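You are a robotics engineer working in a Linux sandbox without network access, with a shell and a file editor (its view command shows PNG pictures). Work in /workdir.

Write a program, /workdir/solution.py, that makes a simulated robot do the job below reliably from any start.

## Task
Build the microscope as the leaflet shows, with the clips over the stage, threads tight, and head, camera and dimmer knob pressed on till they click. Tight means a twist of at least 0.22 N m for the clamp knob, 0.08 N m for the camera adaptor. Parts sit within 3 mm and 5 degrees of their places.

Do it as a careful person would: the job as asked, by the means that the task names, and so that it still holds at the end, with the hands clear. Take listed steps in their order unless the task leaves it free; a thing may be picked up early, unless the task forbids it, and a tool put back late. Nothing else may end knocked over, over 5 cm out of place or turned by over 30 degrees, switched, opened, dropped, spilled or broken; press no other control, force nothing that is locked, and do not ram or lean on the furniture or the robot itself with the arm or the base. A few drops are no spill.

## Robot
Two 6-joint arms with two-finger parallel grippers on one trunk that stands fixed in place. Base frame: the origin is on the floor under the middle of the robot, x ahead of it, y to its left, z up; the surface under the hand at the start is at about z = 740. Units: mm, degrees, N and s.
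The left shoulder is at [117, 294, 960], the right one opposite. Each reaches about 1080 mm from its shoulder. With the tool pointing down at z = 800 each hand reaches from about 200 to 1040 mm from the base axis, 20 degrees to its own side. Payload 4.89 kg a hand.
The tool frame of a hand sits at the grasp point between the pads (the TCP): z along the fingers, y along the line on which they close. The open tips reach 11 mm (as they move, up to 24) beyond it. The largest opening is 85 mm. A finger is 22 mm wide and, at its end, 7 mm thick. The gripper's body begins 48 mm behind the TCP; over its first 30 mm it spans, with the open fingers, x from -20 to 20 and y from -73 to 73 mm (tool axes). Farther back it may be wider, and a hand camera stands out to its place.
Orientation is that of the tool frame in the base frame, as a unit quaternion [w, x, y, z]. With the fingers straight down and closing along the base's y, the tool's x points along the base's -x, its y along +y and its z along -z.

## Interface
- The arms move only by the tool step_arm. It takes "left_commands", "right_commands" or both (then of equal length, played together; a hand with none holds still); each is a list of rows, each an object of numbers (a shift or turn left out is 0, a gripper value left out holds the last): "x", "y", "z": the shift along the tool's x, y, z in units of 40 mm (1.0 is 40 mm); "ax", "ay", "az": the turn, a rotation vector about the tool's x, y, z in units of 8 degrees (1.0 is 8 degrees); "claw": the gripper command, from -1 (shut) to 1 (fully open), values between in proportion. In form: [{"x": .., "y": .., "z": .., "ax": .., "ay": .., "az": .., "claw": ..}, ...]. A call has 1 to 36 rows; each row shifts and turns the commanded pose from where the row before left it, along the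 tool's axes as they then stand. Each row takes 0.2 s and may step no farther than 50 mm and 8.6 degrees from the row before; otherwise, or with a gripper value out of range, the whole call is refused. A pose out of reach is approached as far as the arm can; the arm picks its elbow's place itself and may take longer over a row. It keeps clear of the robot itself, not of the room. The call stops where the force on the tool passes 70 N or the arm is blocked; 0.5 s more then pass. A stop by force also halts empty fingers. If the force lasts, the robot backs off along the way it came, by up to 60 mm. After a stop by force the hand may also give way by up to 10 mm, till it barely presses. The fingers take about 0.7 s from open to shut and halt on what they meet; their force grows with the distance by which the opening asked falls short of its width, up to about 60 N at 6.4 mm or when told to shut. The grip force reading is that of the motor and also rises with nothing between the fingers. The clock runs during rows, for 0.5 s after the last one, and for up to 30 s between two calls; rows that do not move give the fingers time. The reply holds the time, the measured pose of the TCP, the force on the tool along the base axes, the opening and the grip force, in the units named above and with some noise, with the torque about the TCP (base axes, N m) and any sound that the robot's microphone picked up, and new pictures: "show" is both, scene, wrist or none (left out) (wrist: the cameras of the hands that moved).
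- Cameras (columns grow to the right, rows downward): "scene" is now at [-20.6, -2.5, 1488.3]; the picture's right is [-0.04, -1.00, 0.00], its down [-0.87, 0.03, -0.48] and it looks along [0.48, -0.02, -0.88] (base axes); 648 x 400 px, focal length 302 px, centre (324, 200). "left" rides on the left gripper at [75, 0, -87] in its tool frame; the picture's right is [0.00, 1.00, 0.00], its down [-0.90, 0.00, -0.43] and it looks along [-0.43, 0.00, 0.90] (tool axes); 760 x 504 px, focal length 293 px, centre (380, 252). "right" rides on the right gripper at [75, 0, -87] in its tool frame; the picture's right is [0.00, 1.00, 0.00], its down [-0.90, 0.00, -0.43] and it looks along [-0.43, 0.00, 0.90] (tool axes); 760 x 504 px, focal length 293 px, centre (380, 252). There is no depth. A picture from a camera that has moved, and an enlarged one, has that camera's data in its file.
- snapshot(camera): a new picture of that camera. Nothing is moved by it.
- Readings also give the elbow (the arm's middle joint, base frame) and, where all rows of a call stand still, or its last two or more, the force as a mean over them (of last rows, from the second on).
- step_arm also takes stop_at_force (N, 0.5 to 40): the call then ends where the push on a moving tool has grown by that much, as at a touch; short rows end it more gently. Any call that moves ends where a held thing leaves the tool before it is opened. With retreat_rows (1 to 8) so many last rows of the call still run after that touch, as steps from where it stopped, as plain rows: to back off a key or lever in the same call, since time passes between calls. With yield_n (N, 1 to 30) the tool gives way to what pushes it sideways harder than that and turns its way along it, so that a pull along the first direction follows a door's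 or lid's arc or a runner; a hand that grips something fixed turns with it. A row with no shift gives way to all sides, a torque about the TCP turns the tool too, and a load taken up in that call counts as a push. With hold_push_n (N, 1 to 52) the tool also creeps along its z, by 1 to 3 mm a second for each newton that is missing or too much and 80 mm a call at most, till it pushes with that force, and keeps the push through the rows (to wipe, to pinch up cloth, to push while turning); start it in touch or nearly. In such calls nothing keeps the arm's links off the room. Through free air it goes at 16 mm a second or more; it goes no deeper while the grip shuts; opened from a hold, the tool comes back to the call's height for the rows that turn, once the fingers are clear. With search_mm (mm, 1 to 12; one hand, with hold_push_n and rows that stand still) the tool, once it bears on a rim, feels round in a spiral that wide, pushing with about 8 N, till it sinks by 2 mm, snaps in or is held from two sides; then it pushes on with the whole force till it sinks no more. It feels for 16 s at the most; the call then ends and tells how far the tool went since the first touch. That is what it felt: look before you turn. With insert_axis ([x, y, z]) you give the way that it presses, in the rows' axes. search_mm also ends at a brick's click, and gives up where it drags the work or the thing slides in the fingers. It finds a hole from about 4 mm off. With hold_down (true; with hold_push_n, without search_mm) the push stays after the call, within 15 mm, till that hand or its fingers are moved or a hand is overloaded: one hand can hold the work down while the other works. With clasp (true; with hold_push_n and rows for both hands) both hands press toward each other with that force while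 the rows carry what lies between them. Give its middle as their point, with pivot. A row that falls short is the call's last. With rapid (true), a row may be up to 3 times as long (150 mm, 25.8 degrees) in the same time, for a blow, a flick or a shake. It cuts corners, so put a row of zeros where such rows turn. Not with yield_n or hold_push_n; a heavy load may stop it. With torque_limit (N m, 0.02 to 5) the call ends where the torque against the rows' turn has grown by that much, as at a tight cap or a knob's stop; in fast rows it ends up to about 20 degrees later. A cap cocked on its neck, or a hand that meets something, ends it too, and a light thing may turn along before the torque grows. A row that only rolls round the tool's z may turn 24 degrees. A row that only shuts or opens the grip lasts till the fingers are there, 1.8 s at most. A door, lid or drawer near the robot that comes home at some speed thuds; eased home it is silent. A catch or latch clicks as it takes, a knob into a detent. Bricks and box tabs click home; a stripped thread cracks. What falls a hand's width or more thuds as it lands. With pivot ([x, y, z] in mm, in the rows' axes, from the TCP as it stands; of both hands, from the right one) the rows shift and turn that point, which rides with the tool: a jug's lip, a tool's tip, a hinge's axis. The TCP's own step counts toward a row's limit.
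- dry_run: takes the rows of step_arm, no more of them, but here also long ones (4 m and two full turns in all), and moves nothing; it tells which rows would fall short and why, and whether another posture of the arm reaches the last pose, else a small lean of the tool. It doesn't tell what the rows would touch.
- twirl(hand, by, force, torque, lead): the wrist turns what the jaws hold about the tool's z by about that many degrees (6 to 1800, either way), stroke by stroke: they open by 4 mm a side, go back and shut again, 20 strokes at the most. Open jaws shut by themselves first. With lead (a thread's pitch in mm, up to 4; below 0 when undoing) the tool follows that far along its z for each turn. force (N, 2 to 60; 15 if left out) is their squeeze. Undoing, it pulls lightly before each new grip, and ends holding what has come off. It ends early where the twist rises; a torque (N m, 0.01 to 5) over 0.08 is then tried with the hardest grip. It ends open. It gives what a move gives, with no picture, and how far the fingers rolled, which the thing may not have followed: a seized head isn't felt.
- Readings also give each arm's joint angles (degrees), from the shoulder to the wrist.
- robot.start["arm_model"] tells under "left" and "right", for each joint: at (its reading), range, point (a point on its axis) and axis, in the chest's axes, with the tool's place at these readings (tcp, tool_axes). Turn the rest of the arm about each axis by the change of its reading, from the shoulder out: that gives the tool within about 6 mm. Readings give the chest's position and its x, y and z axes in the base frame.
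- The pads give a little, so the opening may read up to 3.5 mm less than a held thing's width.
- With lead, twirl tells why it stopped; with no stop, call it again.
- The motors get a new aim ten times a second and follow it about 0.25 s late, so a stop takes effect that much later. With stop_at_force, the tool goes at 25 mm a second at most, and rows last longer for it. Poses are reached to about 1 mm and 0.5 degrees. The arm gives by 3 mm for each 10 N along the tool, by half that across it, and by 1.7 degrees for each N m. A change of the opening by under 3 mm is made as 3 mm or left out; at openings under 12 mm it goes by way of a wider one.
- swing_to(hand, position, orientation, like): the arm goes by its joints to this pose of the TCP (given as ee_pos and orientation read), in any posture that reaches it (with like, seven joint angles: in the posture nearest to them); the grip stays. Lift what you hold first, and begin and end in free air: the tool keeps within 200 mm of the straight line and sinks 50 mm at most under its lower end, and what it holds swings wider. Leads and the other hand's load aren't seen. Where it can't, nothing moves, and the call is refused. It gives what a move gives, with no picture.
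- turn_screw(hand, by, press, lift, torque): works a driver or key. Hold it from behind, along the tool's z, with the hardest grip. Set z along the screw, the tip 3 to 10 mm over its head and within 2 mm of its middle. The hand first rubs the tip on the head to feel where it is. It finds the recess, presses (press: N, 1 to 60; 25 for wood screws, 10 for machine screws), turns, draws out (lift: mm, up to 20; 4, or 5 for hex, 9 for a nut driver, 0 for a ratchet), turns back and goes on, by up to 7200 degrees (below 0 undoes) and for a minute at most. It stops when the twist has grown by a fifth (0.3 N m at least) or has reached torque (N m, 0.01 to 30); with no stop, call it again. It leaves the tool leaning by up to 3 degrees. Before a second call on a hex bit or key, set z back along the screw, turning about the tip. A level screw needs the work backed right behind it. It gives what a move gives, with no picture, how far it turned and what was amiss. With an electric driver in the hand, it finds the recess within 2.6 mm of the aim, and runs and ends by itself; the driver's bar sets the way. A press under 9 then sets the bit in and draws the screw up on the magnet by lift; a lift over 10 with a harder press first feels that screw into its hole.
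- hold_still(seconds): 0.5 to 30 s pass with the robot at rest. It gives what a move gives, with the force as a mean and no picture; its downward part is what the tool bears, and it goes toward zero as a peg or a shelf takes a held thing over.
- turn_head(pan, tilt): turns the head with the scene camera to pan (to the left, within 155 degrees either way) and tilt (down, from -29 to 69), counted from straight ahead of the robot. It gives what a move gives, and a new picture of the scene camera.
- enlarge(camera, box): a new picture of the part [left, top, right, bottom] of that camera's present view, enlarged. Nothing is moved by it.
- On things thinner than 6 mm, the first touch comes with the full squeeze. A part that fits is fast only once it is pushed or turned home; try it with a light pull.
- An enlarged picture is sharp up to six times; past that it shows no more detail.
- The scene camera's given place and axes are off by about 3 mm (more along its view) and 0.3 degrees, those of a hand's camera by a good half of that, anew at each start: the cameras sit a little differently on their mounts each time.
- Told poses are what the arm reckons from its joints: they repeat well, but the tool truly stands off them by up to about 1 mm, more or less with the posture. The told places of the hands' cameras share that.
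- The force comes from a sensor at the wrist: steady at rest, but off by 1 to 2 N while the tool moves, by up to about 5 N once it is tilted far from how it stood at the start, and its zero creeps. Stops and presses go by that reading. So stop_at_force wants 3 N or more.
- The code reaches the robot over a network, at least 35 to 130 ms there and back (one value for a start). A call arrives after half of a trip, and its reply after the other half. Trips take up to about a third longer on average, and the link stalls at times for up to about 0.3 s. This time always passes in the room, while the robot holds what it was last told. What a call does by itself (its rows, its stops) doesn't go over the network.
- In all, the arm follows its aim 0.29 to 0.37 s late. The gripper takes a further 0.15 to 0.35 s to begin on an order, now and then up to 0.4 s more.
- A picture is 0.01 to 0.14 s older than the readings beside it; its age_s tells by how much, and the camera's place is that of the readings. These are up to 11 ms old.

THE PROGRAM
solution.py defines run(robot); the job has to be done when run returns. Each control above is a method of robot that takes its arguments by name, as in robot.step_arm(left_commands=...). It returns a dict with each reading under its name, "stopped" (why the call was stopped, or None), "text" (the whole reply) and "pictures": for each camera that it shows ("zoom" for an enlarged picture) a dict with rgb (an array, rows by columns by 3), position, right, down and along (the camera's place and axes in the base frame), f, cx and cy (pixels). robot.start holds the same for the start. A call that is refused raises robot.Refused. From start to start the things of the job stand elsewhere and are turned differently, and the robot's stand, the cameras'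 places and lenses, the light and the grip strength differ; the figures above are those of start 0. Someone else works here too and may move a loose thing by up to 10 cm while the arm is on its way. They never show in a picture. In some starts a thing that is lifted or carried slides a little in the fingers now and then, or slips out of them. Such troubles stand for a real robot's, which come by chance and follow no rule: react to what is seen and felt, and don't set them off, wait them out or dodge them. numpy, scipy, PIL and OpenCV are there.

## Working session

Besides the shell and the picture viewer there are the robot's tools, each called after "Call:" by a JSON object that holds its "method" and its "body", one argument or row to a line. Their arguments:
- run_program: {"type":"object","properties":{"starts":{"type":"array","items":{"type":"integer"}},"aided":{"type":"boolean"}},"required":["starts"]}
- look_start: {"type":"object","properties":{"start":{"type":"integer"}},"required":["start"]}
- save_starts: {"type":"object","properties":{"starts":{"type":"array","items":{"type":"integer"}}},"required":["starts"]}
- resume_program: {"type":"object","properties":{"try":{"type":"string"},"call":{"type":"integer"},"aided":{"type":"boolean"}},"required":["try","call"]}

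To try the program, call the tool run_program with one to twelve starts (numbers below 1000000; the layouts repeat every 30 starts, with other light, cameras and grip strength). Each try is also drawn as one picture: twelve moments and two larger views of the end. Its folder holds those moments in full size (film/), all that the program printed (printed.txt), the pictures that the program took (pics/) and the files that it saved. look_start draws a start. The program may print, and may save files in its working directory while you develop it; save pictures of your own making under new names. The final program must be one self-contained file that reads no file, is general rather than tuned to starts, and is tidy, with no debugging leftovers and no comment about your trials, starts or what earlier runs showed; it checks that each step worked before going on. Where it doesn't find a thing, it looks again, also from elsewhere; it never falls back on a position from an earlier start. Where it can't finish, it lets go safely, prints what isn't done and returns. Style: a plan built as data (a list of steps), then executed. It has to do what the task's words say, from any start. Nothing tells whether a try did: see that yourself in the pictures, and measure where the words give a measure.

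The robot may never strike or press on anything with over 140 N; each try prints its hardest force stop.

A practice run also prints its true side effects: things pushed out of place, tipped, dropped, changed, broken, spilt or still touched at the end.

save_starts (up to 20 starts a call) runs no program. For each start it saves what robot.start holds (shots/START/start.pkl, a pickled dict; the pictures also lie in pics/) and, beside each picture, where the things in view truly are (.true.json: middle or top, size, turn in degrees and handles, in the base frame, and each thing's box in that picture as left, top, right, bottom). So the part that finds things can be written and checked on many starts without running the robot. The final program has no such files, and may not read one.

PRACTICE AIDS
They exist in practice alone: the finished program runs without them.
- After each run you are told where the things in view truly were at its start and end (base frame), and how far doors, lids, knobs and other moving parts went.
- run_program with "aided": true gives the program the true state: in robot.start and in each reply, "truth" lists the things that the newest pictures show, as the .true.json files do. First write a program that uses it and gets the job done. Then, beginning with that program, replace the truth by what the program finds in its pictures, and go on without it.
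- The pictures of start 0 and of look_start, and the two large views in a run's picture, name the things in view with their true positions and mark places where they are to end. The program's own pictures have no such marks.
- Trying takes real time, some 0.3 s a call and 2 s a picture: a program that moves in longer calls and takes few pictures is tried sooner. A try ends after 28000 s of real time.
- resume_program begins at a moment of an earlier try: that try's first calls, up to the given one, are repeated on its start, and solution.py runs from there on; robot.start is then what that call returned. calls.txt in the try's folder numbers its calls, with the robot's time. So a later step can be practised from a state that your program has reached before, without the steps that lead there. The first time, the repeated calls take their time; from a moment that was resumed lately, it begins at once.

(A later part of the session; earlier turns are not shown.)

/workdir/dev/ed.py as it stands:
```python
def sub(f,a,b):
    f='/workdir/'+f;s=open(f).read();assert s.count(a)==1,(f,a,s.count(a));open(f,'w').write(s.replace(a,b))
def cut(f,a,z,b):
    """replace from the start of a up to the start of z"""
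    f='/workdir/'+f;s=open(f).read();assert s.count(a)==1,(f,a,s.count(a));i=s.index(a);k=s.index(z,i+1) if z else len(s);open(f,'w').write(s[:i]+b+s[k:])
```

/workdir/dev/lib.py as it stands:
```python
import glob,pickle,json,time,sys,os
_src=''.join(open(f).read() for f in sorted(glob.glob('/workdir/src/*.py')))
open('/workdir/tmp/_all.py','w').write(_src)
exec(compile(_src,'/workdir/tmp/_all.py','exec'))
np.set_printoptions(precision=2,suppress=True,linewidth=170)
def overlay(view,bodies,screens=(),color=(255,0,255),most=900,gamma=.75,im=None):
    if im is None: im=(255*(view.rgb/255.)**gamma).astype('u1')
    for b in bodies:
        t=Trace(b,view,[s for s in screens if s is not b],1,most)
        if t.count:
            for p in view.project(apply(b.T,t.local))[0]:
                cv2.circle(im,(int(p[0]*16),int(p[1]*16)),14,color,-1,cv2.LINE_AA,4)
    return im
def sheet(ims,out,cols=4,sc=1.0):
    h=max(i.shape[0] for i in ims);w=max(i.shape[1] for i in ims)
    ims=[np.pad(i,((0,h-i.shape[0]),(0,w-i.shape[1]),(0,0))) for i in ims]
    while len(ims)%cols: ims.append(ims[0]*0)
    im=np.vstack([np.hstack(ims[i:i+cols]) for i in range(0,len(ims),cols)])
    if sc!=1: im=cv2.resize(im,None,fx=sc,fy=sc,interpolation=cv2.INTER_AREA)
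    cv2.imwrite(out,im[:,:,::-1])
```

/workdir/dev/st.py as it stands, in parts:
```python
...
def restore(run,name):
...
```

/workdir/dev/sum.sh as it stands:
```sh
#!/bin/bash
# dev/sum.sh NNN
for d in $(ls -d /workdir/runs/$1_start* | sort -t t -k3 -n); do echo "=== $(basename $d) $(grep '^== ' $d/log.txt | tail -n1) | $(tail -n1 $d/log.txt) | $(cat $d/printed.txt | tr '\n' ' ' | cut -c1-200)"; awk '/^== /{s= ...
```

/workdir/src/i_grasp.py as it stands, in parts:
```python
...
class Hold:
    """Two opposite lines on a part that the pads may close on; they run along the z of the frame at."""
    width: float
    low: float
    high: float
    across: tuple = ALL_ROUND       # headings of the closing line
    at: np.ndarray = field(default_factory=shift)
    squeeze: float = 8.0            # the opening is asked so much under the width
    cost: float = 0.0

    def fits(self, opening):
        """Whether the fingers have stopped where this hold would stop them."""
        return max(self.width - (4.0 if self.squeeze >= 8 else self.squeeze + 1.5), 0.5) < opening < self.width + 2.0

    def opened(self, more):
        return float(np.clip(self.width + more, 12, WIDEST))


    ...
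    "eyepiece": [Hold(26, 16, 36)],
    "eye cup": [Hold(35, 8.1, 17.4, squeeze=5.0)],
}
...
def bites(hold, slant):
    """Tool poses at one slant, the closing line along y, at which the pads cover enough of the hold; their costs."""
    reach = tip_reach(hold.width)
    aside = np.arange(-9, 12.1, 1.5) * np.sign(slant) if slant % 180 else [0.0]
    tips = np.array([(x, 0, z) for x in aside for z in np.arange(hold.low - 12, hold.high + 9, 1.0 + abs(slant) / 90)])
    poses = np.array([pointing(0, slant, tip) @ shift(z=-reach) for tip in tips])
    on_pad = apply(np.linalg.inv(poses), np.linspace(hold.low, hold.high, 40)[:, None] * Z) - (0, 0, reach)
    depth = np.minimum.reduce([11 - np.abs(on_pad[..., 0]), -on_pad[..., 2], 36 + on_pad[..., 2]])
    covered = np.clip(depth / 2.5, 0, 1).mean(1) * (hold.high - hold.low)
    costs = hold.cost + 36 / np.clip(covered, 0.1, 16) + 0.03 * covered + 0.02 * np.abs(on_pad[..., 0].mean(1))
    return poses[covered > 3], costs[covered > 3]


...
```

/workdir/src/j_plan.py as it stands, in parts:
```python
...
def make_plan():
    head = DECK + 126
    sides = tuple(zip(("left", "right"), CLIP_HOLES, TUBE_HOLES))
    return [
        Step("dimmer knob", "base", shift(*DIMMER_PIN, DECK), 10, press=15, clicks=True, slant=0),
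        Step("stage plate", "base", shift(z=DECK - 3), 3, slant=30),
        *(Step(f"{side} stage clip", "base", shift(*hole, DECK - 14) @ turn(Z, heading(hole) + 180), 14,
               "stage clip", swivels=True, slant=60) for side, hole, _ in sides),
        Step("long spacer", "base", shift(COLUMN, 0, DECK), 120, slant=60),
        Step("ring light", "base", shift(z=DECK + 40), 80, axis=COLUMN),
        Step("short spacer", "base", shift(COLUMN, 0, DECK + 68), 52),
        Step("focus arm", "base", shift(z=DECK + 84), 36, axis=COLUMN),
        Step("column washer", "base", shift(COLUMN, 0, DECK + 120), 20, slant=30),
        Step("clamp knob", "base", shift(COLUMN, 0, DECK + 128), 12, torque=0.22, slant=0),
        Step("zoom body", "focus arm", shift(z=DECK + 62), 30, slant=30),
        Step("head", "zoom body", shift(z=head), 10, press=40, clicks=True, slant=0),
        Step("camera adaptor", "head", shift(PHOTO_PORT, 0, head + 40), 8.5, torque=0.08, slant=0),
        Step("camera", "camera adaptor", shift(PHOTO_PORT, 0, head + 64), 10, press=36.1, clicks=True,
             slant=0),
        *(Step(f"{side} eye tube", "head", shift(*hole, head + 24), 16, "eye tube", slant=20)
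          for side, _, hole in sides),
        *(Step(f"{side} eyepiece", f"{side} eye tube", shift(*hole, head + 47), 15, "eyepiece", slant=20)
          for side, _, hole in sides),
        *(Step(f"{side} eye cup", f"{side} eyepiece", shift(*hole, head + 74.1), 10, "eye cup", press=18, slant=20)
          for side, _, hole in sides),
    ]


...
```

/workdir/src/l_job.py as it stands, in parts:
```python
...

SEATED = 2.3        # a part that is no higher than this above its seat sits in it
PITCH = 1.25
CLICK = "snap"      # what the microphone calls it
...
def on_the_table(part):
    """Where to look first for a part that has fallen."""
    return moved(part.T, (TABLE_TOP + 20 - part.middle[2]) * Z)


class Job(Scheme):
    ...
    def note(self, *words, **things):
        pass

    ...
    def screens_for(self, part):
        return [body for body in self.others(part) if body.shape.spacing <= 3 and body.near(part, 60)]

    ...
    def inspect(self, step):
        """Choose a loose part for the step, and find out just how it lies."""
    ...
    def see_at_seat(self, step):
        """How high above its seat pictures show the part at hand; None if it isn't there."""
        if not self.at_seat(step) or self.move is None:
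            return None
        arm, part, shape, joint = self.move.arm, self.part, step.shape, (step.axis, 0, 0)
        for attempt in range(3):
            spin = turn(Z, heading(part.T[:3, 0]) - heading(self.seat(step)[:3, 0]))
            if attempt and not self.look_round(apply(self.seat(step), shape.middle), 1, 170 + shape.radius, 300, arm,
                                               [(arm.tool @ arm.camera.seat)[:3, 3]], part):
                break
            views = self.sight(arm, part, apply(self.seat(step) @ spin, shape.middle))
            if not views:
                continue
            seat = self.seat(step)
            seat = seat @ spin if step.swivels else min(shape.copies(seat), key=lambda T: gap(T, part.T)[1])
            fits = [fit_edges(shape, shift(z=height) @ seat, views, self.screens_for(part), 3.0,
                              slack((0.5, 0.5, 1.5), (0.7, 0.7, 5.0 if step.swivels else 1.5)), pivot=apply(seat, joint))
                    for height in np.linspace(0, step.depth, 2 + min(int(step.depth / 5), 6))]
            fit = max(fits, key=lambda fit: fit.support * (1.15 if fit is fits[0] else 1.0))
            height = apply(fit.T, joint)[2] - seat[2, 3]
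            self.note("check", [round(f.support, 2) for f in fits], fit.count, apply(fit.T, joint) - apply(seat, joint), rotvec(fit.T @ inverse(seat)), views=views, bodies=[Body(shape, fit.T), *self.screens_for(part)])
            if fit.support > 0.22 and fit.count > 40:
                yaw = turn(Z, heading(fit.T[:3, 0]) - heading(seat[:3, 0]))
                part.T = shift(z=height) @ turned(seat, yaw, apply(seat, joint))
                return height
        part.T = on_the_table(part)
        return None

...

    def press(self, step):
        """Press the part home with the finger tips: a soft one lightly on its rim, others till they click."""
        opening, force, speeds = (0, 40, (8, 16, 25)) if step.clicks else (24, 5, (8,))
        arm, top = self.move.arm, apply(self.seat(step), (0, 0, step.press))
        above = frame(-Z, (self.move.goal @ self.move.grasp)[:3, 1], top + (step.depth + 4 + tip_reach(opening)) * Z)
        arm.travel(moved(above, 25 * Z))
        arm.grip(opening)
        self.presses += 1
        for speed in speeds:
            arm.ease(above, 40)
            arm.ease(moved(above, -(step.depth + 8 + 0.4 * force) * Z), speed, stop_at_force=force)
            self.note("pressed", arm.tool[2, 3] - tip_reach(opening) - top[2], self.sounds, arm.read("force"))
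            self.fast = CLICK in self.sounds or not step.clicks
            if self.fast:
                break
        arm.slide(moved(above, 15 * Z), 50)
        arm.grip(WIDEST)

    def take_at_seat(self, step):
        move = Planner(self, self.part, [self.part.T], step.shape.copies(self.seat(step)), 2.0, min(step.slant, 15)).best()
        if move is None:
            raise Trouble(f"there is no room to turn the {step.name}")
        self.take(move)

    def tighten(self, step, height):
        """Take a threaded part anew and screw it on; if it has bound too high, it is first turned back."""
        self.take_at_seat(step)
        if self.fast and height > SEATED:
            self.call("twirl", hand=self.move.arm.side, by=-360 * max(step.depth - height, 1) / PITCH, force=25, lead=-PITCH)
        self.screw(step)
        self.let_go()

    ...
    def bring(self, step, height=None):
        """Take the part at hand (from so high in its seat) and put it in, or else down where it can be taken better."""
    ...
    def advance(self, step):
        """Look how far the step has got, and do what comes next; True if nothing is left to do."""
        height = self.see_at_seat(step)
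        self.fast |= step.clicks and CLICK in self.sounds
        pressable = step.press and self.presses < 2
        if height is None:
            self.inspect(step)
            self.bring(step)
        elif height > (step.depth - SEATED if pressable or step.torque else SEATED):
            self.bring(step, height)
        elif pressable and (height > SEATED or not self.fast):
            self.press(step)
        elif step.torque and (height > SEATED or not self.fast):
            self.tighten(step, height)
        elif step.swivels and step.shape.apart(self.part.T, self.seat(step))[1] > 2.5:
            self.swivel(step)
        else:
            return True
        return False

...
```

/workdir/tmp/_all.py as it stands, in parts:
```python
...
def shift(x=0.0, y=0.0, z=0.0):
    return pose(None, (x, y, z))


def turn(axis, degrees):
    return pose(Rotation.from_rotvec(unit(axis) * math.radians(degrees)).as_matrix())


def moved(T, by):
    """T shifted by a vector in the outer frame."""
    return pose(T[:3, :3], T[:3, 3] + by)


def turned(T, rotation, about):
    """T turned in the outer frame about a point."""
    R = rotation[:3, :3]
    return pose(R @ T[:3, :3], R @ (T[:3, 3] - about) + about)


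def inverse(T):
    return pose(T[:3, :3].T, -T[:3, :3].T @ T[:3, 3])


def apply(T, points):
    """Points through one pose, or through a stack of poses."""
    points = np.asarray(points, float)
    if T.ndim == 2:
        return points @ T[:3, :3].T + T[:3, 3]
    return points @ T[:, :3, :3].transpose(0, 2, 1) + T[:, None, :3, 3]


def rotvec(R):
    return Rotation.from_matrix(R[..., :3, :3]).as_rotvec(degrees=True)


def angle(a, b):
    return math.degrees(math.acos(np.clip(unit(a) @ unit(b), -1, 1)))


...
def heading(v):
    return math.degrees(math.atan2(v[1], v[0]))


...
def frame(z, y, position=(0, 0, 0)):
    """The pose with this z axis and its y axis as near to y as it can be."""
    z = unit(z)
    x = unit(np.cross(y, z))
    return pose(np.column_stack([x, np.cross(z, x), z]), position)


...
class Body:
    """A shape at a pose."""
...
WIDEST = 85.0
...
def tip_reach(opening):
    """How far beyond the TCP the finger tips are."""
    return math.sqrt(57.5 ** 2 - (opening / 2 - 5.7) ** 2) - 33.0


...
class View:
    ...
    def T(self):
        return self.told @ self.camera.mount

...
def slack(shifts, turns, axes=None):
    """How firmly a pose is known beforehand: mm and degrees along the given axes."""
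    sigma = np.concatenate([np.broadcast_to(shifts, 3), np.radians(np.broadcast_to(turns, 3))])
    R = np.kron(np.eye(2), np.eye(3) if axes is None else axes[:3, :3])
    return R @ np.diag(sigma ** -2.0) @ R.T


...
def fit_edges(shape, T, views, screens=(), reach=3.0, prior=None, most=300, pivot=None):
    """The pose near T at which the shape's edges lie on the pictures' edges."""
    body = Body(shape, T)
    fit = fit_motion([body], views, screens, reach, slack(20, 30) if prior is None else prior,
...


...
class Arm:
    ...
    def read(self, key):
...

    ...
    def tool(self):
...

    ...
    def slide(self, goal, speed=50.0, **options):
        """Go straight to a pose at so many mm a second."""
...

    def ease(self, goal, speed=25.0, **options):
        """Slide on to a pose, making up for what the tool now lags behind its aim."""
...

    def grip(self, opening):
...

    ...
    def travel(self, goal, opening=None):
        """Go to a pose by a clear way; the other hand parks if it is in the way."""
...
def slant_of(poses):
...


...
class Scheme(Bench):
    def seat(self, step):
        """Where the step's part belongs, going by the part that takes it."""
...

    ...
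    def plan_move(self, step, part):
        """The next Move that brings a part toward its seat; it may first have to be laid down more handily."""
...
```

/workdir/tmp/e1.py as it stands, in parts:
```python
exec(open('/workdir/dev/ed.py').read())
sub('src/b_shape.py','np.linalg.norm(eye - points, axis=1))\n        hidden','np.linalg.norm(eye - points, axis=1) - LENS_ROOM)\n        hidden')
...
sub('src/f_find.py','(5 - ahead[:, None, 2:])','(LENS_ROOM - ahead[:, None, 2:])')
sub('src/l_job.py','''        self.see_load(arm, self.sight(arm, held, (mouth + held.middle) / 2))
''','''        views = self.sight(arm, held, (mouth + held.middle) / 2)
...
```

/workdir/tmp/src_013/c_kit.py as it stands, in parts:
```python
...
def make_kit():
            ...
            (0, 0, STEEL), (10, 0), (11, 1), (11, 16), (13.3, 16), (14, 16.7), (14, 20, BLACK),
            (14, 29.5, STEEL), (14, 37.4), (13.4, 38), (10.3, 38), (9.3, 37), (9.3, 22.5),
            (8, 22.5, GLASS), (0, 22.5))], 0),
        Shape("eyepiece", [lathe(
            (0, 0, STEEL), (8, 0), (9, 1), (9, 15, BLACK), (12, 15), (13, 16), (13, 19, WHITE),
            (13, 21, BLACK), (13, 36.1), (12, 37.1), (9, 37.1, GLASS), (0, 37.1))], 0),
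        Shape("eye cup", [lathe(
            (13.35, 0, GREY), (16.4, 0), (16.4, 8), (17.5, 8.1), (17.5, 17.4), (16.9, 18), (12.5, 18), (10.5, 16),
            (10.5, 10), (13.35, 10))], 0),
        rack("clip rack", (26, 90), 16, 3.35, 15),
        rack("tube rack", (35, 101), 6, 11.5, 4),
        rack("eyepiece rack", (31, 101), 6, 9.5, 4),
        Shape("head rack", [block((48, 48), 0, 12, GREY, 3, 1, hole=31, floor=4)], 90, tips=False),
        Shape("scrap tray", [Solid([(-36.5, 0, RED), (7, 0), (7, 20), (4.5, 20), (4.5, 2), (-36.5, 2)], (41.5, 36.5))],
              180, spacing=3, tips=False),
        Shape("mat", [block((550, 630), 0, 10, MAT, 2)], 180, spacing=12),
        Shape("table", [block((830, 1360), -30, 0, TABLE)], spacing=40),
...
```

```bash
cd /workdir && cat > /tmp/e.py <<'E'
exec(open('/workdir/dev/ed.py').read())
f='src/l_job.py'
sub(f,'''SEATED = 2.3        # a part that is no higher than this above its seat sits in it
''','''SEATED = 2.3        # a part that is no higher than this above its seat sits in it,
ASKEW = 3.0         # unless it leans by more than this
''')
cut(f,'''            fits = [fit_edges(shape, shift(z=height) @ seat, views''','''        part.T = on_the_table(part)
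        return None''','''            screens, pivot = self.screens_for(part), apply(seat, joint)
            fits = [fit_edges(shape, shift(z=height) @ seat, views, screens, 3.0,
                              slack((0.5, 0.5, 1.5), (0.7, 0.7, 5.0 if step.swivels else 1.5)), pivot=pivot)
                    for height in np.linspace(0, step.depth, 2 + min(int(step.depth / 5), 6))]
            fit = max(fits, key=lambda fit: fit.support * (1.15 if fit is fits[0] else 1.0))
            leaning = max((fit_edges(shape, turned(fit.T, turn(axis, 4), pivot), views, screens, 3.0,
                                     slack((0.7, 0.7, 1.5), (2.0, 2.0, 1.5)), pivot=pivot) for axis in (X, Y, -X, -Y)),
                          key=lambda fit: fit.support)
            self.note("check", [round(f.support, 2) for f in fits], fit.count, apply(fit.T, joint) - pivot, rotvec(fit.T @ inverse(seat)), "lean", leaning.support, angle(leaning.T[:3, 2], Z), views=views, bodies=[Body(shape, fit.T), *screens])
            if leaning.support > max(1.2 * fit.support, 0.3) and fit.count > 40 and angle(leaning.T[:3, 2], Z) > ASKEW:
                part.T = leaning.T
            elif fit.support > 0.22 and fit.count > 40:
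                yaw = turn(Z, heading(fit.T[:3, 0]) - heading(seat[:3, 0]))
                part.T = shift(z=apply(fit.T, joint)[2] - pivot[2]) @ turned(seat, yaw, pivot)
            else:
                continue
            return apply(part.T, joint)[2] - pivot[2]
''')
cut(f,'''    def press(self, step):''','''    def take_at_seat''','''    def press(self, step):
        """Press the part home with the finger tips: a soft one lightly on its rim, others till they click."""
        opening, force, speeds, beyond = (0, 40, (8, 16, 25), 20) if step.clicks else (24, 5, (5,), self.presses - 0.4)
        arm, top = self.move.arm, apply(self.seat(step), (0, 0, step.press))
        above = frame(-Z, (self.move.goal @ self.move.grasp)[:3, 1], top + (step.depth + 4 + tip_reach(opening)) * Z)
        arm.travel(moved(above, 25 * Z))
        arm.grip(opening)
        self.presses += 1
        for speed in speeds:
            arm.ease(above, 40)
            arm.ease(moved(above, -(step.depth + 4 + beyond) * Z), speed, stop_at_force=force)
            self.note("pressed", arm.tool[2, 3] - tip_reach(opening) - top[2], self.sounds, arm.read("force"))
            if CLICK in self.sounds:
                break
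        arm.slide(moved(above, 15 * Z), 50)
        arm.grip(WIDEST)

''')
cut(f,'''        height = self.see_at_seat(step)
        self.fast |=''','''        elif step.swivels and step.shape.apart''','''        height = self.see_at_seat(step)
        if height is None:
            self.inspect(step)
            self.bring(step)
            return False
        self.fast |= step.clicks and CLICK in self.sounds
        entered = height < step.depth - SEATED
        sits = height < SEATED and angle(self.part.T[:3, 2], Z) < ASKEW
        if entered and step.press and self.presses < 3 and not (sits and (self.fast or not step.clicks)):
            self.press(step)
        elif entered and step.torque and not (sits and self.fast):
            self.tighten(step, height)
        elif not sits:
            self.bring(step, height)
''')
f='src/j_plan.py'
sub(f,'shift(*hole, head + 74.1), 10, "eye cup"','shift(*hole, head + 75.4), 8.7, "eye cup"')
f='src/c_kit.py'
sub(f,'(10.5, 10), (13.35, 10))], 0)','(10.5, 8.7), (13.35, 8.7))], 0)')
f='src/i_grasp.py'
sub(f,'''    cost: float = 0.0

    def fits''','''    cost: float = 0.0
    centring: float = 0.02          # the cost of each millimetre off the middle of the pads

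    def fits''')
sub(f,'squeeze=5.0)','squeeze=6.0, centring=0.5)')
sub(f,'0.03 * covered + 0.02 * np.abs','0.03 * covered + hold.centring * np.abs')
E
cat dev/ed.py; python /tmp/e.py && python dev/build.py dev/hooks.py && grep -n "def see_at_seat" -A45 src/l_job.py | tail -32 && grep -n "def advance" -A26 src/l_job.py
```

```text
def sub(f,a,b):
    f='/workdir/'+f;s=open(f).read();assert s.count(a)==1,(f,a,s.count(a));open(f,'w').write(s.replace(a,b))
def cut(f,a,z,b):
    """replace from the start of a up to the start of z"""
    f='/workdir/'+f;s=open(f).read();assert s.count(a)==1,(f,a,s.count(a));i=s.index(a);k=s.index(z,i+1) if z else len(s);open(f,'w').write(s[:i]+b+s[k:])
2804 lines
119-            seat = seat @ spin if step.swivels else min(shape.copies(seat), key=lambda T: gap(T, part.T)[1])
120-            screens, pivot = self.screens_for(part), apply(seat, joint)
121-            fits = [fit_edges(shape, shift(z=height) @ seat, views, screens, 3.0,
122-                              slack((0.5, 0.5, 1.5), (0.7, 0.7, 5.0 if step.swivels else 1.5)), pivot=pivot)
123-                    for height in np.linspace(0, step.depth, 2 + min(int(step.depth / 5), 6))]
124-            fit = max(fits, key=lambda fit: fit.support * (1.15 if fit is fits[0] else 1.0))
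125-            leaning = max((fit_edges(shape, turned(fit.T, turn(axis, 4), pivot), views, screens, 3.0,
126-                                     slack((0.7, 0.7, 1.5), (2.0, 2.0, 1.5)), pivot=pivot) for axis in (X, Y, -X, -Y)),
127-                          key=lambda fit: fit.support)
128-            self.note("check", [round(f.support, 2) for f in fits], fit.count, apply(fit.T, joint) - pivot, rotvec(fit.T @ inverse(seat)), "lean", leaning.support, angle(leaning.T[:3, 2], Z), views=views, bodies=[Body(shape, fit.T), *screens])
129-            if leaning.support > max(1.2 * fit.support, 0.3) and fit.count > 40 and angle(leaning.T[:3, 2], Z) > ASKEW:
130-                part.T = leaning.T
131-            elif fit.support > 0.22 and fit.count > 40:
132-                yaw = turn(Z, heading(fit.T[:3, 0]) - heading(seat[:3, 0]))
133-                part.T = shift(z=apply(fit.T, joint)[2] - pivot[2]) @ turned(seat, yaw, pivot)
134-            else:
135-                continue
136-            return apply(part.T, joint)[2] - pivot[2]
137-        part.T = on_the_table(part)
138-        return None
139-
140-    # -- Handling
141-
142-    def take(self, move):
143-        arm, part, shape = move.arm, self.part, self.part.shape
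144-        self.move = move
145-        self.note("move", move=move)
146-        arm.other.park()
147-        arm.travel(part.T @ move.grasp @ shift(z=-BACK), move.opening)
148-        view = arm.look(part.middle, span_for(shape))
149-        fit = fit_edges(shape, part.T, [view], self.screens_for(part), 2.5, slack(0.6, 0.7))
150-        self.note("hover", fit.support, fit.T[:3, 3] - part.T[:3, 3], gap(fit.T, part.T)[1], views=[view], bodies=[Body(shape, fit.T)])
300:    def advance(self, step):
301-        """Look how far the step has got, and do what comes next; True if nothing is left to do."""
302-        height = self.see_at_seat(step)
303-        if height is None:
304-            self.inspect(step)
305-            self.bring(step)
306-            return False
307-        self.fast |= step.clicks and CLICK in self.sounds
308-        entered = height < step.depth - SEATED
309-        sits = height < SEATED and angle(self.part.T[:3, 2], Z) < ASKEW
310-        if entered and step.press and self.presses < 3 and not (sits and (self.fast or not step.clicks)):
311-            self.press(step)
312-        elif entered and step.torque and not (sits and self.fast):
313-            self.tighten(step, height)
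314-        elif not sits:
315-            self.bring(step, height)
316-        elif step.swivels and step.shape.apart(self.part.T, self.seat(step))[1] > 2.5:
317-            self.swivel(step)
318-        else:
319-            return True
320-        return False
321-
322-    def recover(self, step, troubles):
323-        """Get the hands empty and clear after the last of the troubles, and avoid the same move from now on."""
324-        trouble, move = troubles[-1], self.move
325-        self.note("TROUBLE", trouble)
326-        if move is not None:
```

```bash
cd /workdir && cat > dev/t2.py <<'E'
exec(open('/workdir/dev/st.py').read())
for run,n in (('015_start6',84),('015_start6',91),('015_start5',88),('015_start5',94),('015_start1',85),('013_start3',90),('013_start19',90)):
    job=restore(run,f'n{n:03d}');step=job.todo[0]
    if job.words[0]!='inspect': print(run,n,job.words[0]);continue
    part=min(job.loose,key=lambda b:np.linalg.norm(b.middle-job.noted[0].middle));t=time.time()
    m=job.plan_move(step,part)
    print(run,n,round(angle(part.T[:3,2],Z)),m.arm.side,round(m.cost,1),slant_of(np.array([m.start@m.grasp,m.goal@m.grasp])).round(),apply(m.grasp,[0,0,tip_reach(35)]).round(1),round(time.time()-t,1))
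E
OMP_NUM_THREADS=1 python dev/t2.py; echo '{"bail":3400,"troubles":16}' > tmp/cfg.json
```

```text
015_start6 84 26 left 7.4 [12. 15.] [0.6 1.4 6.6] 1.3
015_start6 91 25 left 7.5 [10. 15.] [ 1.4 -0.4  6.6] 1.3
015_start5 88 check
015_start5 94 21 left 7.1 [ 6. 15.] [-0.1  1.5  6.6] 1.4
015_start1 85 check
013_start3 90 29 left 7.8 [15. 15.] [ 1.3 -0.7  6.6] 1.1
013_start19 90 31 right 13.4 [23. 45.] [-1.5  2.6  9.6] 3.9
```

Call:
{"method": "run_program", "body": {
  "starts": [7,8,9,10,11,12],
  "aided": true
}}

```text
start 7: the program ran to its end; ended at 1951 s after 826 calls; force stops 0; side effects: none; picture: runs/016_start7/film.png
truly, at the start (base frame, mm): stage plate middle [380.0, 110.0, 756.0], turned -90.0 degrees; stage clip middle [421.0, 243.0, 756.0], turned -21.0 degrees; stage clip middle [437.0, 204.0, 756.0], turned 6.0 degrees; long spacer middle [462.0, 143.0, 770.0], turned -95.0 degrees; short spacer middle [314.0, 132.0, 756.0], turned -173.0 degrees; ring light middle [566.0, 180.0, 764.0], turned -90.0 degrees; focus arm middle [551.0, 266.0, 768.0], turned 78.0 degrees; column washer middle [610.0, 100.0, 754.0], turned -90.0 degrees; zoom body middle [445.0, -171.0, 787.0], turned -90.0 degrees; eye tube middle [546.0, -302.0, 769.0], turned -82.0 degrees; eyepiece middle [420.0, -245.0, 770.0], turned -90.0 degrees; eye cup middle [360.0, -210.0, 759.0], turned -90.0 degrees; eye tube middle [520.0, -208.0, 769.0], turned 143.0 degrees; eyepiece middle [390.0, -385.0, 753.0], turned 13.0 degrees; eye cup middle [360.0, -280.0, 759.0], turned -90.0 degrees; dimmer knob middle [340.0, -132.0, 757.0], turned 117.0 degrees
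truly, at the end (base frame, mm): stage plate middle [462.0, 35.0, 778.0], turned -91.0 degrees; stage clip middle [512.0, -61.0, 776.0], turned 27.0 degrees; stage clip middle [513.0, 10.0, 776.0], turned 155.0 degrees; long spacer middle [590.0, -25.0, 792.0], turned -90.0 degrees; short spacer middle [590.0, -26.0, 848.0], turned 180.0 degrees; ring light middle [536.0, -25.0, 826.0], turned -90.0 degrees; focus arm middle [538.0, -25.0, 874.0], turned -90.0 degrees; column washer middle [591.0, -25.0, 896.0], turned -130.0 degrees; zoom body middle [495.0, -30.0, 871.0], turned -90.0 degrees; eye tube middle [479.0, -58.0, 941.0], turned -84.0 degrees; eyepiece middle [479.0, 9.0, 963.0], turned -82.0 degrees; eye cup middle [479.0, 9.0, 982.0], turned -86.0 degrees; eye tube middle [479.0, 10.0, 941.0], turned 138.0 degrees; eyepiece middle [478.0, -58.0, 963.0], turned 141.0 degrees; eye cup middle [478.0, -58.0, 982.0], turned -95.0 degrees; dimmer knob middle [440.0, -75.0, 780.0], turned 121.0 degrees
The microscope is built.

start 8: the program ran to its end; ended at 1768 s after 717 calls; force stops 0; side effects: none; picture: runs/016_start8/film.png
truly, at the start (base frame, mm): stage plate middle [240.0, 263.0, 756.0], turned -74.0 degrees; stage clip middle [247.0, 196.0, 756.0], turned 88.0 degrees; stage clip middle [238.0, 335.0, 756.0], turned -125.0 degrees; long spacer middle [332.0, 367.0, 770.0], turned 64.0 degrees; short spacer middle [331.0, 260.0, 758.0], turned -101.0 degrees; ring light middle [466.0, 330.0, 764.0], turned -90.0 degrees; focus arm middle [468.0, 459.0, 766.0], turned 156.0 degrees; column washer middle [510.0, 250.0, 754.0], turned -90.0 degrees; zoom body middle [315.0, -24.0, 787.0], turned 35.0 degrees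; eye tube middle [233.0, 71.0, 769.0], turned 54.0 degrees; eyepiece middle [241.0, -77.0, 768.0], turned 12.0 degrees; eye cup middle [214.0, -4.0, 757.0], turned -57.0 degrees; eye tube middle [237.0, -130.0, 769.0], turned 11.0 degrees; eyepiece middle [403.0, -39.0, 768.0], turned -134.0 degrees; eye cup middle [237.0, -184.0, 759.0], turned -1.0 degrees; dimmer knob middle [446.0, -7.0, 757.0], turned 176.0 degrees
truly, at the end (base frame, mm): stage plate middle [395.0, 125.0, 774.0], turned -85.0 degrees; stage clip middle [413.0, 160.0, 776.0], turned 152.0 degrees; stage clip middle [413.0, 89.0, 776.0], turned 28.0 degrees; long spacer middle [490.0, 125.0, 792.0], turned 90.0 degrees; short spacer middle [490.0, 125.0, 848.0], turned -90.0 degrees; ring light middle [436.0, 125.0, 826.0], turned -90.0 degrees; focus arm middle [438.0, 125.0, 874.0], turned -90.0 degrees; column washer middle [490.0, 124.0, 896.0], turned -90.0 degrees; zoom body middle [395.0, 120.0, 871.0], turned -90.0 degrees; eye tube middle [379.0, 159.0, 941.0], turned 67.0 degrees; eyepiece middle [380.0, 90.0, 963.0], turned 10.0 degrees; eye cup middle [379.0, 159.0, 982.0], turned -60.0 degrees; eye tube middle [380.0, 90.0, 941.0], turned 12.0 degrees; eyepiece middle [379.0, 159.0, 963.0], turned -123.0 degrees; eye cup middle [380.0, 90.0, 982.0], turned -8.0 degrees; dimmer knob middle [340.0, 75.0, 780.0], turned -178.0 degrees
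The microscope is built.

start 9: the program ran to its end; ended at 1833 s after 751 calls; force stops 0; side effects: none; picture: runs/016_start9/film.png
truly, at the start (base frame, mm): stage plate middle [308.0, 86.0, 756.0], turned 94.0 degrees; stage clip middle [273.0, 229.0, 755.0], turned -78.0 degrees; stage clip middle [354.0, 191.0, 756.0], turned -47.0 degrees; long spacer middle [483.0, -220.0, 770.0], turned -38.0 degrees; short spacer middle [279.0, 154.0, 758.0], turned 30.0 degrees; ring light middle [516.0, 130.0, 764.0], turned -90.0 degrees; focus arm middle [532.0, 225.0, 768.0], turned 70.0 degrees; column washer middle [560.0, 50.0, 754.0], turned -90.0 degrees; zoom body middle [308.0, -41.0, 787.0], turned 93.0 degrees; eye tube middle [323.0, -380.0, 769.0], turned 135.0 degrees; eyepiece middle [504.0, -336.0, 768.0], turned -65.0 degrees; eye cup middle [479.0, -280.0, 759.0], turned -119.0 degrees; eye tube middle [651.0, -346.0, 769.0], turned -110.0 degrees; eyepiece middle [416.0, -186.0, 768.0], turned 148.0 degrees; eye cup middle [310.0, -330.0, 759.0], turned -90.0 degrees; dimmer knob middle [388.0, -257.0, 757.0], turned 39.0 degrees
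truly, at the end (base frame, mm): stage plate middle [445.0, -75.0, 774.0], turned 81.0 degrees; stage clip middle [463.0, -110.0, 776.0], turned 27.0 degrees; stage clip middle [463.0, -40.0, 776.0], turned 153.0 degrees; long spacer middle [540.0, -74.0, 792.0], turned 0.0 degrees; short spacer middle [540.0, -74.0, 848.0], turned 0.0 degrees; ring light middle [487.0, -74.0, 826.0], turned -90.0 degrees; focus arm middle [488.0, -75.0, 874.0], turned -90.0 degrees; column washer middle [541.0, -75.0, 896.0], turned -94.0 degrees; zoom body middle [445.0, -80.0, 871.0], turned -89.0 degrees; eye tube middle [429.0, -40.0, 941.0], turned 142.0 degrees; eyepiece middle [429.0, -109.0, 963.0], turned -69.0 degrees; eye cup middle [429.0, -40.0, 982.0], turned -120.0 degrees; eye tube middle [429.0, -109.0, 941.0], turned -108.0 degrees; eyepiece middle [429.0, -40.0, 963.0], turned 146.0 degrees; eye cup middle [429.0, -109.0, 982.0], turned -65.0 degrees; dimmer knob middle [390.0, -125.0, 780.0], turned 41.0 degrees
The microscope is built.

start 10: the program ran to its end; ended at 860 s after 200 calls; force stops 0; side effects: none; picture: runs/016_start10/film.png
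truly, at the start (base frame, mm): stage plate middle [262.0, 171.0, 756.0], turned 161.0 degrees; stage clip middle [549.0, 355.0, 756.0], turned -74.0 degrees; stage clip middle [310.0, 282.0, 756.0], turned 3.0 degrees; long spacer middle [360.0, 200.0, 770.0], turned -90.0 degrees; short spacer middle [435.0, 200.0, 758.0], turned -90.0 degrees; ring light middle [407.0, 275.0, 764.0], turned -77.0 degrees; focus arm middle [434.0, 388.0, 768.0], turned -115.0 degrees; column washer middle [520.0, 210.0, 754.0], turned 16.0 degrees; zoom body middle [341.0, -56.0, 787.0], turned -50.0 degrees; eye tube middle [442.0, -68.0, 769.0], turned 15.0 degrees; eyepiece middle [259.0, 17.0, 768.0], turned -134.0 degrees; eye cup middle [284.0, -136.0, 759.0], turned 106.0 degrees; eye tube middle [408.0, -272.0, 754.0], turned 172.0 degrees; eyepiece middle [591.0, -84.0, 768.0], turned -55.0 degrees; eye cup middle [232.0, -195.0, 759.0], turned -132.0 degrees; dimmer knob middle [200.0, -117.0, 750.0], turned -96.0 degrees
truly, at the end (base frame, mm): stage plate middle [262.0, 171.0, 756.0], turned 161.0 degrees; stage clip middle [549.0, 355.0, 756.0], turned -74.0 degrees; stage clip middle [310.0, 282.0, 756.0], turned 3.0 degrees; long spacer middle [360.0, 200.0, 770.0], turned -90.0 degrees; short spacer middle [435.0, 200.0, 758.0], turned -90.0 degrees; ring light middle [407.0, 275.0, 764.0], turned -77.0 degrees; focus arm middle [434.0, 388.0, 768.0], turned -115.0 degrees; column washer middle [520.0, 210.0, 754.0], turned 16.0 degrees; zoom body middle [341.0, -56.0, 787.0], turned -50.0 degrees; eye tube middle [442.0, -68.0, 769.0], turned 15.0 degrees; eyepiece middle [259.0, 17.0, 768.0], turned -134.0 degrees; eye cup middle [284.0, -136.0, 759.0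], turned 106.0 degrees; eye tube middle [408.0, -272.0, 754.0], turned 172.0 degrees; eyepiece middle [591.0, -84.0, 768.0], turned -55.0 degrees; eye cup middle [232.0, -195.0, 759.0], turned -132.0 degrees; dimmer knob middle [200.0, -117.0, 750.0], turned -96.0 degrees
Stopped: there is no room to take the dimmer knob. Not done: dimmer knob, stage plate, left stage clip, right stage clip, long spacer, ring light, short spacer, focus arm, column washer, clamp knob, zoom body, head, camera adaptor, camera, left eye tube, right eye tube, left eyepiece, right eyepiece, left eye cup, right eye cup.

start 11: the program ran to its end; ended at 1590 s after 672 calls; force stops 0; side effects: none; picture: runs/016_start11/film.png
truly, at the start (base frame, mm): stage plate middle [361.0, 110.0, 756.0], turned -136.0 degrees; stage clip middle [475.0, 303.0, 756.0], turned 114.0 degrees; stage clip middle [470.0, 167.0, 756.0], turned 128.0 degrees; long spacer middle [507.0, -121.0, 770.0], turned -166.0 degrees; short spacer middle [535.0, 150.0, 758.0], turned -90.0 degrees; ring light middle [566.0, 230.0, 764.0], turned -90.0 degrees; focus arm middle [567.0, 303.0, 768.0], turned -90.0 degrees; column washer middle [622.0, 142.0, 754.0], turned -95.0 degrees; zoom body middle [434.0, -106.0, 787.0], turned -66.0 degrees; eye tube middle [455.0, -337.0, 754.0], turned -4.0 degrees; eyepiece middle [385.0, -262.0, 768.0], turned 171.0 degrees; eye cup middle [326.0, -161.0, 759.0], turned 81.0 degrees; eye tube middle [576.0, -182.0, 769.0], turned 165.0 degrees; eyepiece middle [586.0, -232.0, 768.0], turned 130.0 degrees; eye cup middle [323.0, -265.0, 759.0], turned -77.0 degrees; dimmer knob middle [434.0, 141.0, 757.0], turned 158.0 degrees
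truly, at the end (base frame, mm): stage plate middle [495.0, 24.0, 774.0], turned -138.0 degrees; stage clip middle [513.0, -10.0, 776.0], turned 26.0 degrees; stage clip middle [513.0, 60.0, 776.0], turned 154.0 degrees; long spacer middle [590.0, 25.0, 792.0], turned -180.0 degrees; short spacer middle [590.0, 25.0, 848.0], turned -90.0 degrees; ring light middle [536.0, 25.0, 826.0], turned -90.0 degrees; focus arm middle [538.0, 25.0, 874.0], turned -90.0 degrees; column washer middle [591.0, 25.0, 896.0], turned -92.0 degrees; zoom body middle [495.0, 20.0, 871.0], turned -90.0 degrees; eye tube middle [479.0, -10.0, 941.0], turned -53.0 degrees; eyepiece middle [479.0, -10.0, 963.0], turned 172.0 degrees; eye cup middle [479.0, 59.0, 982.0], turned 68.0 degrees; eye tube middle [479.0, 59.0, 941.0], turned 168.0 degrees; eyepiece middle [479.0, 59.0, 963.0], turned 124.0 degrees; eye cup middle [479.0, -10.0, 982.0], turned -72.0 degrees; dimmer knob middle [440.0, -25.0, 780.0], turned 164.0 degrees
The microscope is built.

start 12: the program ran to its end; ended at 1929 s after 807 calls; force stops 0; side effects: none; picture: runs/016_start12/film.png
truly, at the start (base frame, mm): stage plate middle [280.0, 110.0, 756.0], turned -90.0 degrees; stage clip middle [259.0, 286.0, 757.0], turned -109.0 degrees; stage clip middle [231.0, 47.0, 756.0], turned -79.0 degrees; long spacer middle [324.0, 270.0, 770.0], turned 44.0 degrees; short spacer middle [421.0, 109.0, 758.0], turned 0.0 degrees; ring light middle [466.0, 180.0, 764.0], turned -90.0 degrees; focus arm middle [467.0, 253.0, 768.0], turned -90.0 degrees; column washer middle [330.0, 191.0, 754.0], turned -152.0 degrees; zoom body middle [245.0, -39.0, 787.0], turned -29.0 degrees; eye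 tube middle [339.0, -139.0, 769.0], turned 127.0 degrees; eyepiece middle [406.0, -151.0, 768.0], turned -172.0 degrees; eye cup middle [211.0, -123.0, 755.0], turned 16.0 degrees; eye tube middle [503.0, -334.0, 769.0], turned 8.0 degrees; eyepiece middle [252.0, -215.0, 768.0], turned -159.0 degrees; eye cup middle [277.0, -261.0, 759.0], turned -98.0 degrees; dimmer knob middle [594.0, -172.0, 757.0], turned 88.0 degrees
truly, at the end (base frame, mm): stage plate middle [395.0, -25.0, 774.0], turned -86.0 degrees; stage clip middle [413.0, -60.0, 776.0], turned 28.0 degrees; stage clip middle [413.0, 11.0, 776.0], turned 153.0 degrees; long spacer middle [490.0, -24.0, 792.0], turned 90.0 degrees; short spacer middle [490.0, -24.0, 848.0], turned 0.0 degrees; ring light middle [437.0, -24.0, 826.0], turned -90.0 degrees; focus arm middle [438.0, -25.0, 874.0], turned -90.0 degrees; column washer middle [491.0, -24.0, 896.0], turned -157.0 degrees; zoom body middle [396.0, -31.0, 871.0], turned -90.0 degrees; eye tube middle [379.0, 8.0, 941.0], turned 138.0 degrees; eyepiece middle [379.0, 8.0, 963.0], turned -164.0 degrees; eye cup middle [379.0, 8.0, 982.0], turned 12.0 degrees; eye tube middle [380.0, -60.0, 941.0], turned 13.0 degrees; eyepiece middle [380.0, -60.0, 963.0], turned 148.0 degrees; eye cup middle [380.0, -60.0, 982.0], turned -81.0 degrees; dimmer knob middle [340.0, -75.0, 780.0], turned 86.0 degrees
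The microscope is built.
```

```bash
cd /workdir && dev/sum.sh 016; awk '/^== 1 /,/^== 4 /' runs/016_start7/log.txt | cut -c1-230 | sed -E 's/  +/ /g'
```

```text
=== 016_start7 == 19 right eye cup call 797 t 1887 real 3531 | end real 3643 cpu 218 512 MB | The microscope is built. 
  [] stock 20 of 20 t 187 [('short spacer', 313, 131, 756, 24), ('camera adaptor', 646, -290, 762, 89), ('eyepiece', 388, -385, 751, 89), ('stage clip
  [1] 306s TROUBLE the stage plate slipped out of the left hand
  [3] 471s TROUBLE the stage clip is no longer where it was
  [7] 794s TROUBLE the focus arm slipped out of the left hand
  [10] 1143s TROUBLE the zoom body slipped out of the right hand
  [12]   # 542 step_arm | heard: thud / stopped in row 10 (right hand): the held thing left the tool; the commanded pose is now the measured one
  [12] 1311s TROUBLE the camera adaptor slipped out of the right hand
  [18] 1843s TROUBLE the eye cup slipped out of the right hand
=== 016_start8 == 19 right eye cup call 681 t 1689 real 3512 | end real 3649 cpu 220 517 MB | The microscope is built. 
  [] stock 20 of 20 t 115 [('clamp knob', 352, 449, 754, 29), ('camera adaptor', 567, -161, 763, 90), ('eye cup', 214, -6, 756, 35), ('stage clip', 24
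  [5] 592s TROUBLE the ring light is no longer where it was
=== 016_start9 == 19 right eye cup call 718 t 1754 real 3365 | end real 3514 cpu 211 512 MB | The microscope is built. 
  [] stock 20 of 20 t 118 [('camera adaptor', 658, -292, 762, 90), ('stage clip', 352, 190, 755, 89), ('stage clip', 271, 228, 755, 88)] ['scrap tray'
  [7]   # 314 step_arm | heard: thud / stopped in row 13 (left hand): the held thing left the tool; the commanded pose is now the measured one
  [7] 693s TROUBLE the focus arm slipped out of the left hand
  [7]   # 327 step_arm | heard: thud / stopped in row 12 (left hand): the held thing left the tool; the commanded pose is now the measured one
  [7] 717s TROUBLE the focus arm slipped out of the left hand
  [12]   # 492 step_arm | heard: thud / stopped in row 6 (right hand): the held thing left the tool; the commanded pose is now the measured one
  [12] 1224s TROUBLE the camera adaptor slipped out of the right hand
  [12] 1247s TROUBLE the camera adaptor slipped out of the right hand
=== 016_start10 == 0 dimmer knob call 67 t 115 real 208 | end real 1310 cpu 538 525 MB | Stopped: there is no room to take the dimmer knob. Not done: dimmer knob, stage plate, left stage clip, right stage clip, long spacer, ring light, short spacer, focus arm, column washer, clamp knob, z
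  [] stock 20 of 20 t 115 [('camera adaptor', 590, -188, 763, 89), ('eye tube', 409, -272, 753, 80), ('stage clip', 310, 283, 755, 78), ('stage clip',
  [0] 154s TROUBLE there is no room to take the dimmer knob
  [0] 188s TROUBLE there is no room to take the dimmer knob
  [0] 226s TROUBLE there is no room to take the dimmer knob
  [0] 258s TROUBLE there is no room to take the dimmer knob
  [0] 292s TROUBLE there is no room to take the dimmer knob
  [0] 338s TROUBLE there is no room to take the dimmer knob
  [0] stock 20 of 20 t 468 [('camera adaptor', 590, -189, 763, 90), ('eye tube', 409, -272, 753, 79), ('stage clip', 309, 282, 755, 88), ('stage clip'
  [0] 504s TROUBLE there is no room to take the dimmer knob
  [0] 538s TROUBLE there is no room to take the dimmer knob
  [0] 577s TROUBLE there is no room to take the dimmer knob
  [0] 611s TROUBLE there is no room to take the dimmer knob
  [0] 648s TROUBLE there is no room to take the dimmer knob
  [0] 683s TROUBLE there is no room to take the dimmer knob
  [0] 718s TROUBLE there is no room to take the dimmer knob
  [0] 753s TROUBLE there is no room to take the dimmer knob
  [0] 790s TROUBLE there is no room to take the dimmer knob
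  [0] 827s TROUBLE there is no room to take the dimmer knob
=== 016_start11 == 19 right eye cup call 641 t 1520 real 3080 | end real 3218 cpu 173 529 MB | The microscope is built. 
  [] stock 20 of 20 t 115 [('camera', 516, -331, 756, 89), ('camera adaptor', 625, -85, 763, 91), ('eye tube', 455, -338, 752, 92), ('stage clip', 475
=== 016_start12 == 19 right eye cup call 747 t 1787 real 3494 | end real 3868 cpu 228 521 MB | The microscope is built. 
  [] stock 20 of 20 t 113 [('camera adaptor', 426, -280, 762, 92), ('eye cup', 210, -123, 754, 26), ('stage clip', 230, 46, 754, 93), ('stage clip', 2
  [3] 385s TROUBLE the fingers met something on their way to the stage clip
  [3] 399s TROUBLE the fingers met something on their way to the stage clip
  [3] stock 17 of 17 t 459 [('camera adaptor', 425, -279, 762, 90), ('eye cup', 210, -123, 754, 25), ('stage clip', 699, -290, 756, 32)] ['scrap tray'
  [19] 1841s TROUBLE the eye cup slipped out of the left hand
== 1 stage plate call 133 t 275 real 403
 288s inspect True [379.4 109.4 755.6] 0.50 ERR [-0.6 -0.6 -0.4] tilt 1 0 [6]
 288s move left w 56 open 70.00 cost 8.26 slants [1. 0.] tip [0. 0. 4.] cam 150 to [494. -25. 768.] 0
 296s hover 0.49 [ 0.04 -0.17 -0.25] 0.30 ERR [-0.5 -0.8 -0.6] tilt 0 0 [7]
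 302s grip 54.80 56 51.9 [-0.1 0.2 0.6]
 # 145 step_arm | stopped in row 8 (left hand): the held thing left the tool; the commanded pose is now the measured one
 306s TROUBLE the stage plate slipped out of the left hand
 310s track 0.63 279 [ 0.44 -1.32 0. ] 0.20
 310s track 0.34 129 [-0.49 0.22 -0. ] -0.00
 310s check [0.33, 0.18] 105 [-0.81 0.49 -3.78] [-0.02 -0.13 -0.03] lean 0.40 2.32 ERR [ 31.8 -61.4 -7.9] tilt 0 0 [8]
== 2 left stage clip call 149 t 310 real 448
 317s inspect True [437.2 202.8 754.8] 89.00 ERR [-0.2 0.9 0.2] tilt 89 90 [9]
 317s move right w 14 open 28.00 cost 11.46 slants [1. 1.] tip [ 0.3 -3. 10.5] cam 97 to [ 731. -263. 756.] 89
 338s hover 0.26 [-1.11 0.81 0.37] 0.56 ERR [-1.3 1.7 0.2] tilt 89 90 [10]
 344s grip 14.10 14 53.7 [-0.9 -1.4 0.1]
 367s inspect True [ 747.7 -278.8 755.1] 90.10 ERR [-0.9 -1. 0.3] tilt 90 90 [11]
 367s move right w 14.40 open 28.40 cost 16.61 slants [60. 30.] tip [-0.4 4.5 25. ] cam 99 to [518. 24. 757.] 0
 375s hover 0.32 [ 0.22 0.19 -0.28] 0.26 ERR [-0.7 -0.8 0.1] tilt 90 90 [12]
 381s grip 14.10 14.40 53.6 [-0.4 -0.9 -0.9]
 400s track 0.47 247 [-0.27 0.73 0. ] -0.20
 400s track 0.52 178 [ 0.07 0.39 -0. ] -0.37
 400s line up 0.38 190 [-0.32 -1.05 0.09]
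 400s load [0.45, 0.48, 0.46, 0.47, 0.48, 0.46, 0.47, 0.48, 0.15, 0.15, 0.04, 0.11] 408 [-0.9 0.87 0.71] [-0.37 -0.03 0.55] ERR [-1.1 -1.5 -0.3] tilt 0 1 yaw -0.90 PRIOR [-0.1 -2.4 -0.8] [13]
 406s touch 0.69 14 [-0.9 -1.9 3.3]
 408s down 0.60 [ 0.3 -1.2 1.4]
 411s track 0.46 250 [ 0.24 -1.21 0. ] 0.71
 411s track 0.38 90 [ 0.16 0.21 -0. ] -0.25
 411s line up 0.36 105 [-0.02 -0.38 0.26]
 411s check [0.42, 0.1, 0.14, 0.14] 502 [-0.05 -0.19 0.17] [0.05 0.59 0.07] lean 0.43 0.80 ERR [-1.1 -1.8 -0.9] tilt 1 0 yaw -0.40 [14]
 411s move left w 14.40 open 28.40 cost 5.86 slants [0. 0.] tip [ 0. 0. 25.3] cam 154 to [518. 24. 757.] 0
 426s hover 0.33 [ 1.07 0.08 -0.03] 0.55 ERR [-0.2 -1.5 -1. ] tilt 0 0 yaw 0.20 [15]
 431s grip 14.10 14.40 35.6 [-0.5 0.3 0.7]
 442s track 0.48 249 [ 1.03 -0.36 0. ] 0.13
 442s track 0.31 110 [-0.14 -0.03 -0. ] -0.04
 442s check [0.28, 0.26, 0.1, 0.08] 243 [ 0.18 -0.12 0.09] [0.17 0.33 1.19] lean 0.32 2.38 ERR [-0.7 -1.5 -1. ] tilt 0 0 yaw -0.70 [16]
== 3 right stage clip call 202 t 442 real 681
 450s inspect True [421.1 241.8 755. ] 89.80 ERR [ 3.8 -5.8 0.3] tilt 90 90 [17]
 450s move right w 14.40 open 28.40 cost 7.82 slants [0. 0.] tip [ 0.2 -3. 36.3] cam -80 to [ 730. -265. 756.] 90
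 471s hover 0.01 [-0. -0.02 0.01] 0.03 ERR [-28.2 36.2 0.3] tilt 90 90 [18]
 471s TROUBLE the stage clip is no longer where it was
 489s inspect True [452.6 199.5 755. ] 90.70 ERR [ 6.7 -4.2 0. ] tilt 91 90 [19]
 489s move right w 1.20 open 15.20 cost 13.73 slants [10. 11.] tip [37. -0.7 23.7] cam 170 to [ 737. -259. 756.] 90
 511s hover 0.35 [0.18 0.58 0.01] 0.22 ERR [ 7. -3.6 -0. ] tilt 91 90 [20]
 516s grip 1.10 1.20 46.4 [-0.1 -0.8 0.1]
 538s inspect True [ 748.8 -279.7 754.6] 90.40 ERR [-2.9 3.6 -0.4] tilt 90 90 [21]
 538s move right w 14.40 open 28.40 cost 13.80 slants [60. 30.] tip [-0.4 4.5 25. ] cam -148 to [519. -76. 757.] 0
 548s hover 0.36 [ 0.08 0.35 -0.04] 0.38 ERR [-2.8 4. -0.2] tilt 90 90 [22]
 553s grip 14.10 14.40 35.9 [ 0. -1.1 -0.7]
 566s track 0.45 327 [-0.33 2.15 -0. ] -0.23
 566s track 0.53 186 [-0.24 -0.5 -0. ] 0.03
 566s line up 0.36 236 [ 0.69 -0.83 1.05]
 566s load [0.32, 0.34, 0.33, 0.12, 0.13, 0.14, 0.34, 0.19, 0.09, 0.11, 0.11, 0.1] 496 [-1.91 1.25 0.61] [-0.44 0.12 1.81] ERR [-0.3 2.1 -1.7] tilt 1 3 yaw -3.80 PRIOR [ 1.4 1.1 -1.9] [23]
 573s touch 0.82 14 [-1.2 0.1 0.7]
 575s down 0.56 [-0.5 0.4 0.2]
 579s track 0.45 324 [ 0.33 0.34 -0. ] 0.02
 579s track 0.25 119 [-0.25 -0.55 -0. ] 0.17
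 579s line up 0.29 254 [ 0.89 -0.2 1.32]
 579s check [0.42, 0.11, 0.13, 0.1] 526 [-0.17 -0.44 0.26] [-0.55 -0.05 3.46] lean 0.43 0.86 ERR [-1.8 1.1 -0.8] tilt 1 0 yaw 0.10 [24]
 579s move right w 14.40 open 28.40 cost 4.76 slants [0. 0.] tip [ 0. 0. 25.3] cam -93 to [519. -75. 757.] 0
 590s hover 0.29 [-0.05 -0.21 -0.24] 0.31 ERR [-1.6 1.1 -1.1] tilt 0 0 yaw -0.20 [25]
 596s grip 14.10 14.40 53.4 [-0.1 -1.1 0.6]
 603s track 0.50 270 [-0.27 0.22 -0. ] -0.19
 603s track 0.26 123 [ 0.16 -0.54 -0. ] 0.36
 603s check [0.3, 0.29, 0.1, 0.09] 209 [-0.29 0.1 0.16] [-0.29 -0.18 -0.7 ] lean 0.32 1.63 ERR [-1. 0.8 -0.9] tilt 0 0 yaw -0.90 [26]
== 4 long spacer call 270 t 603 real 920
```

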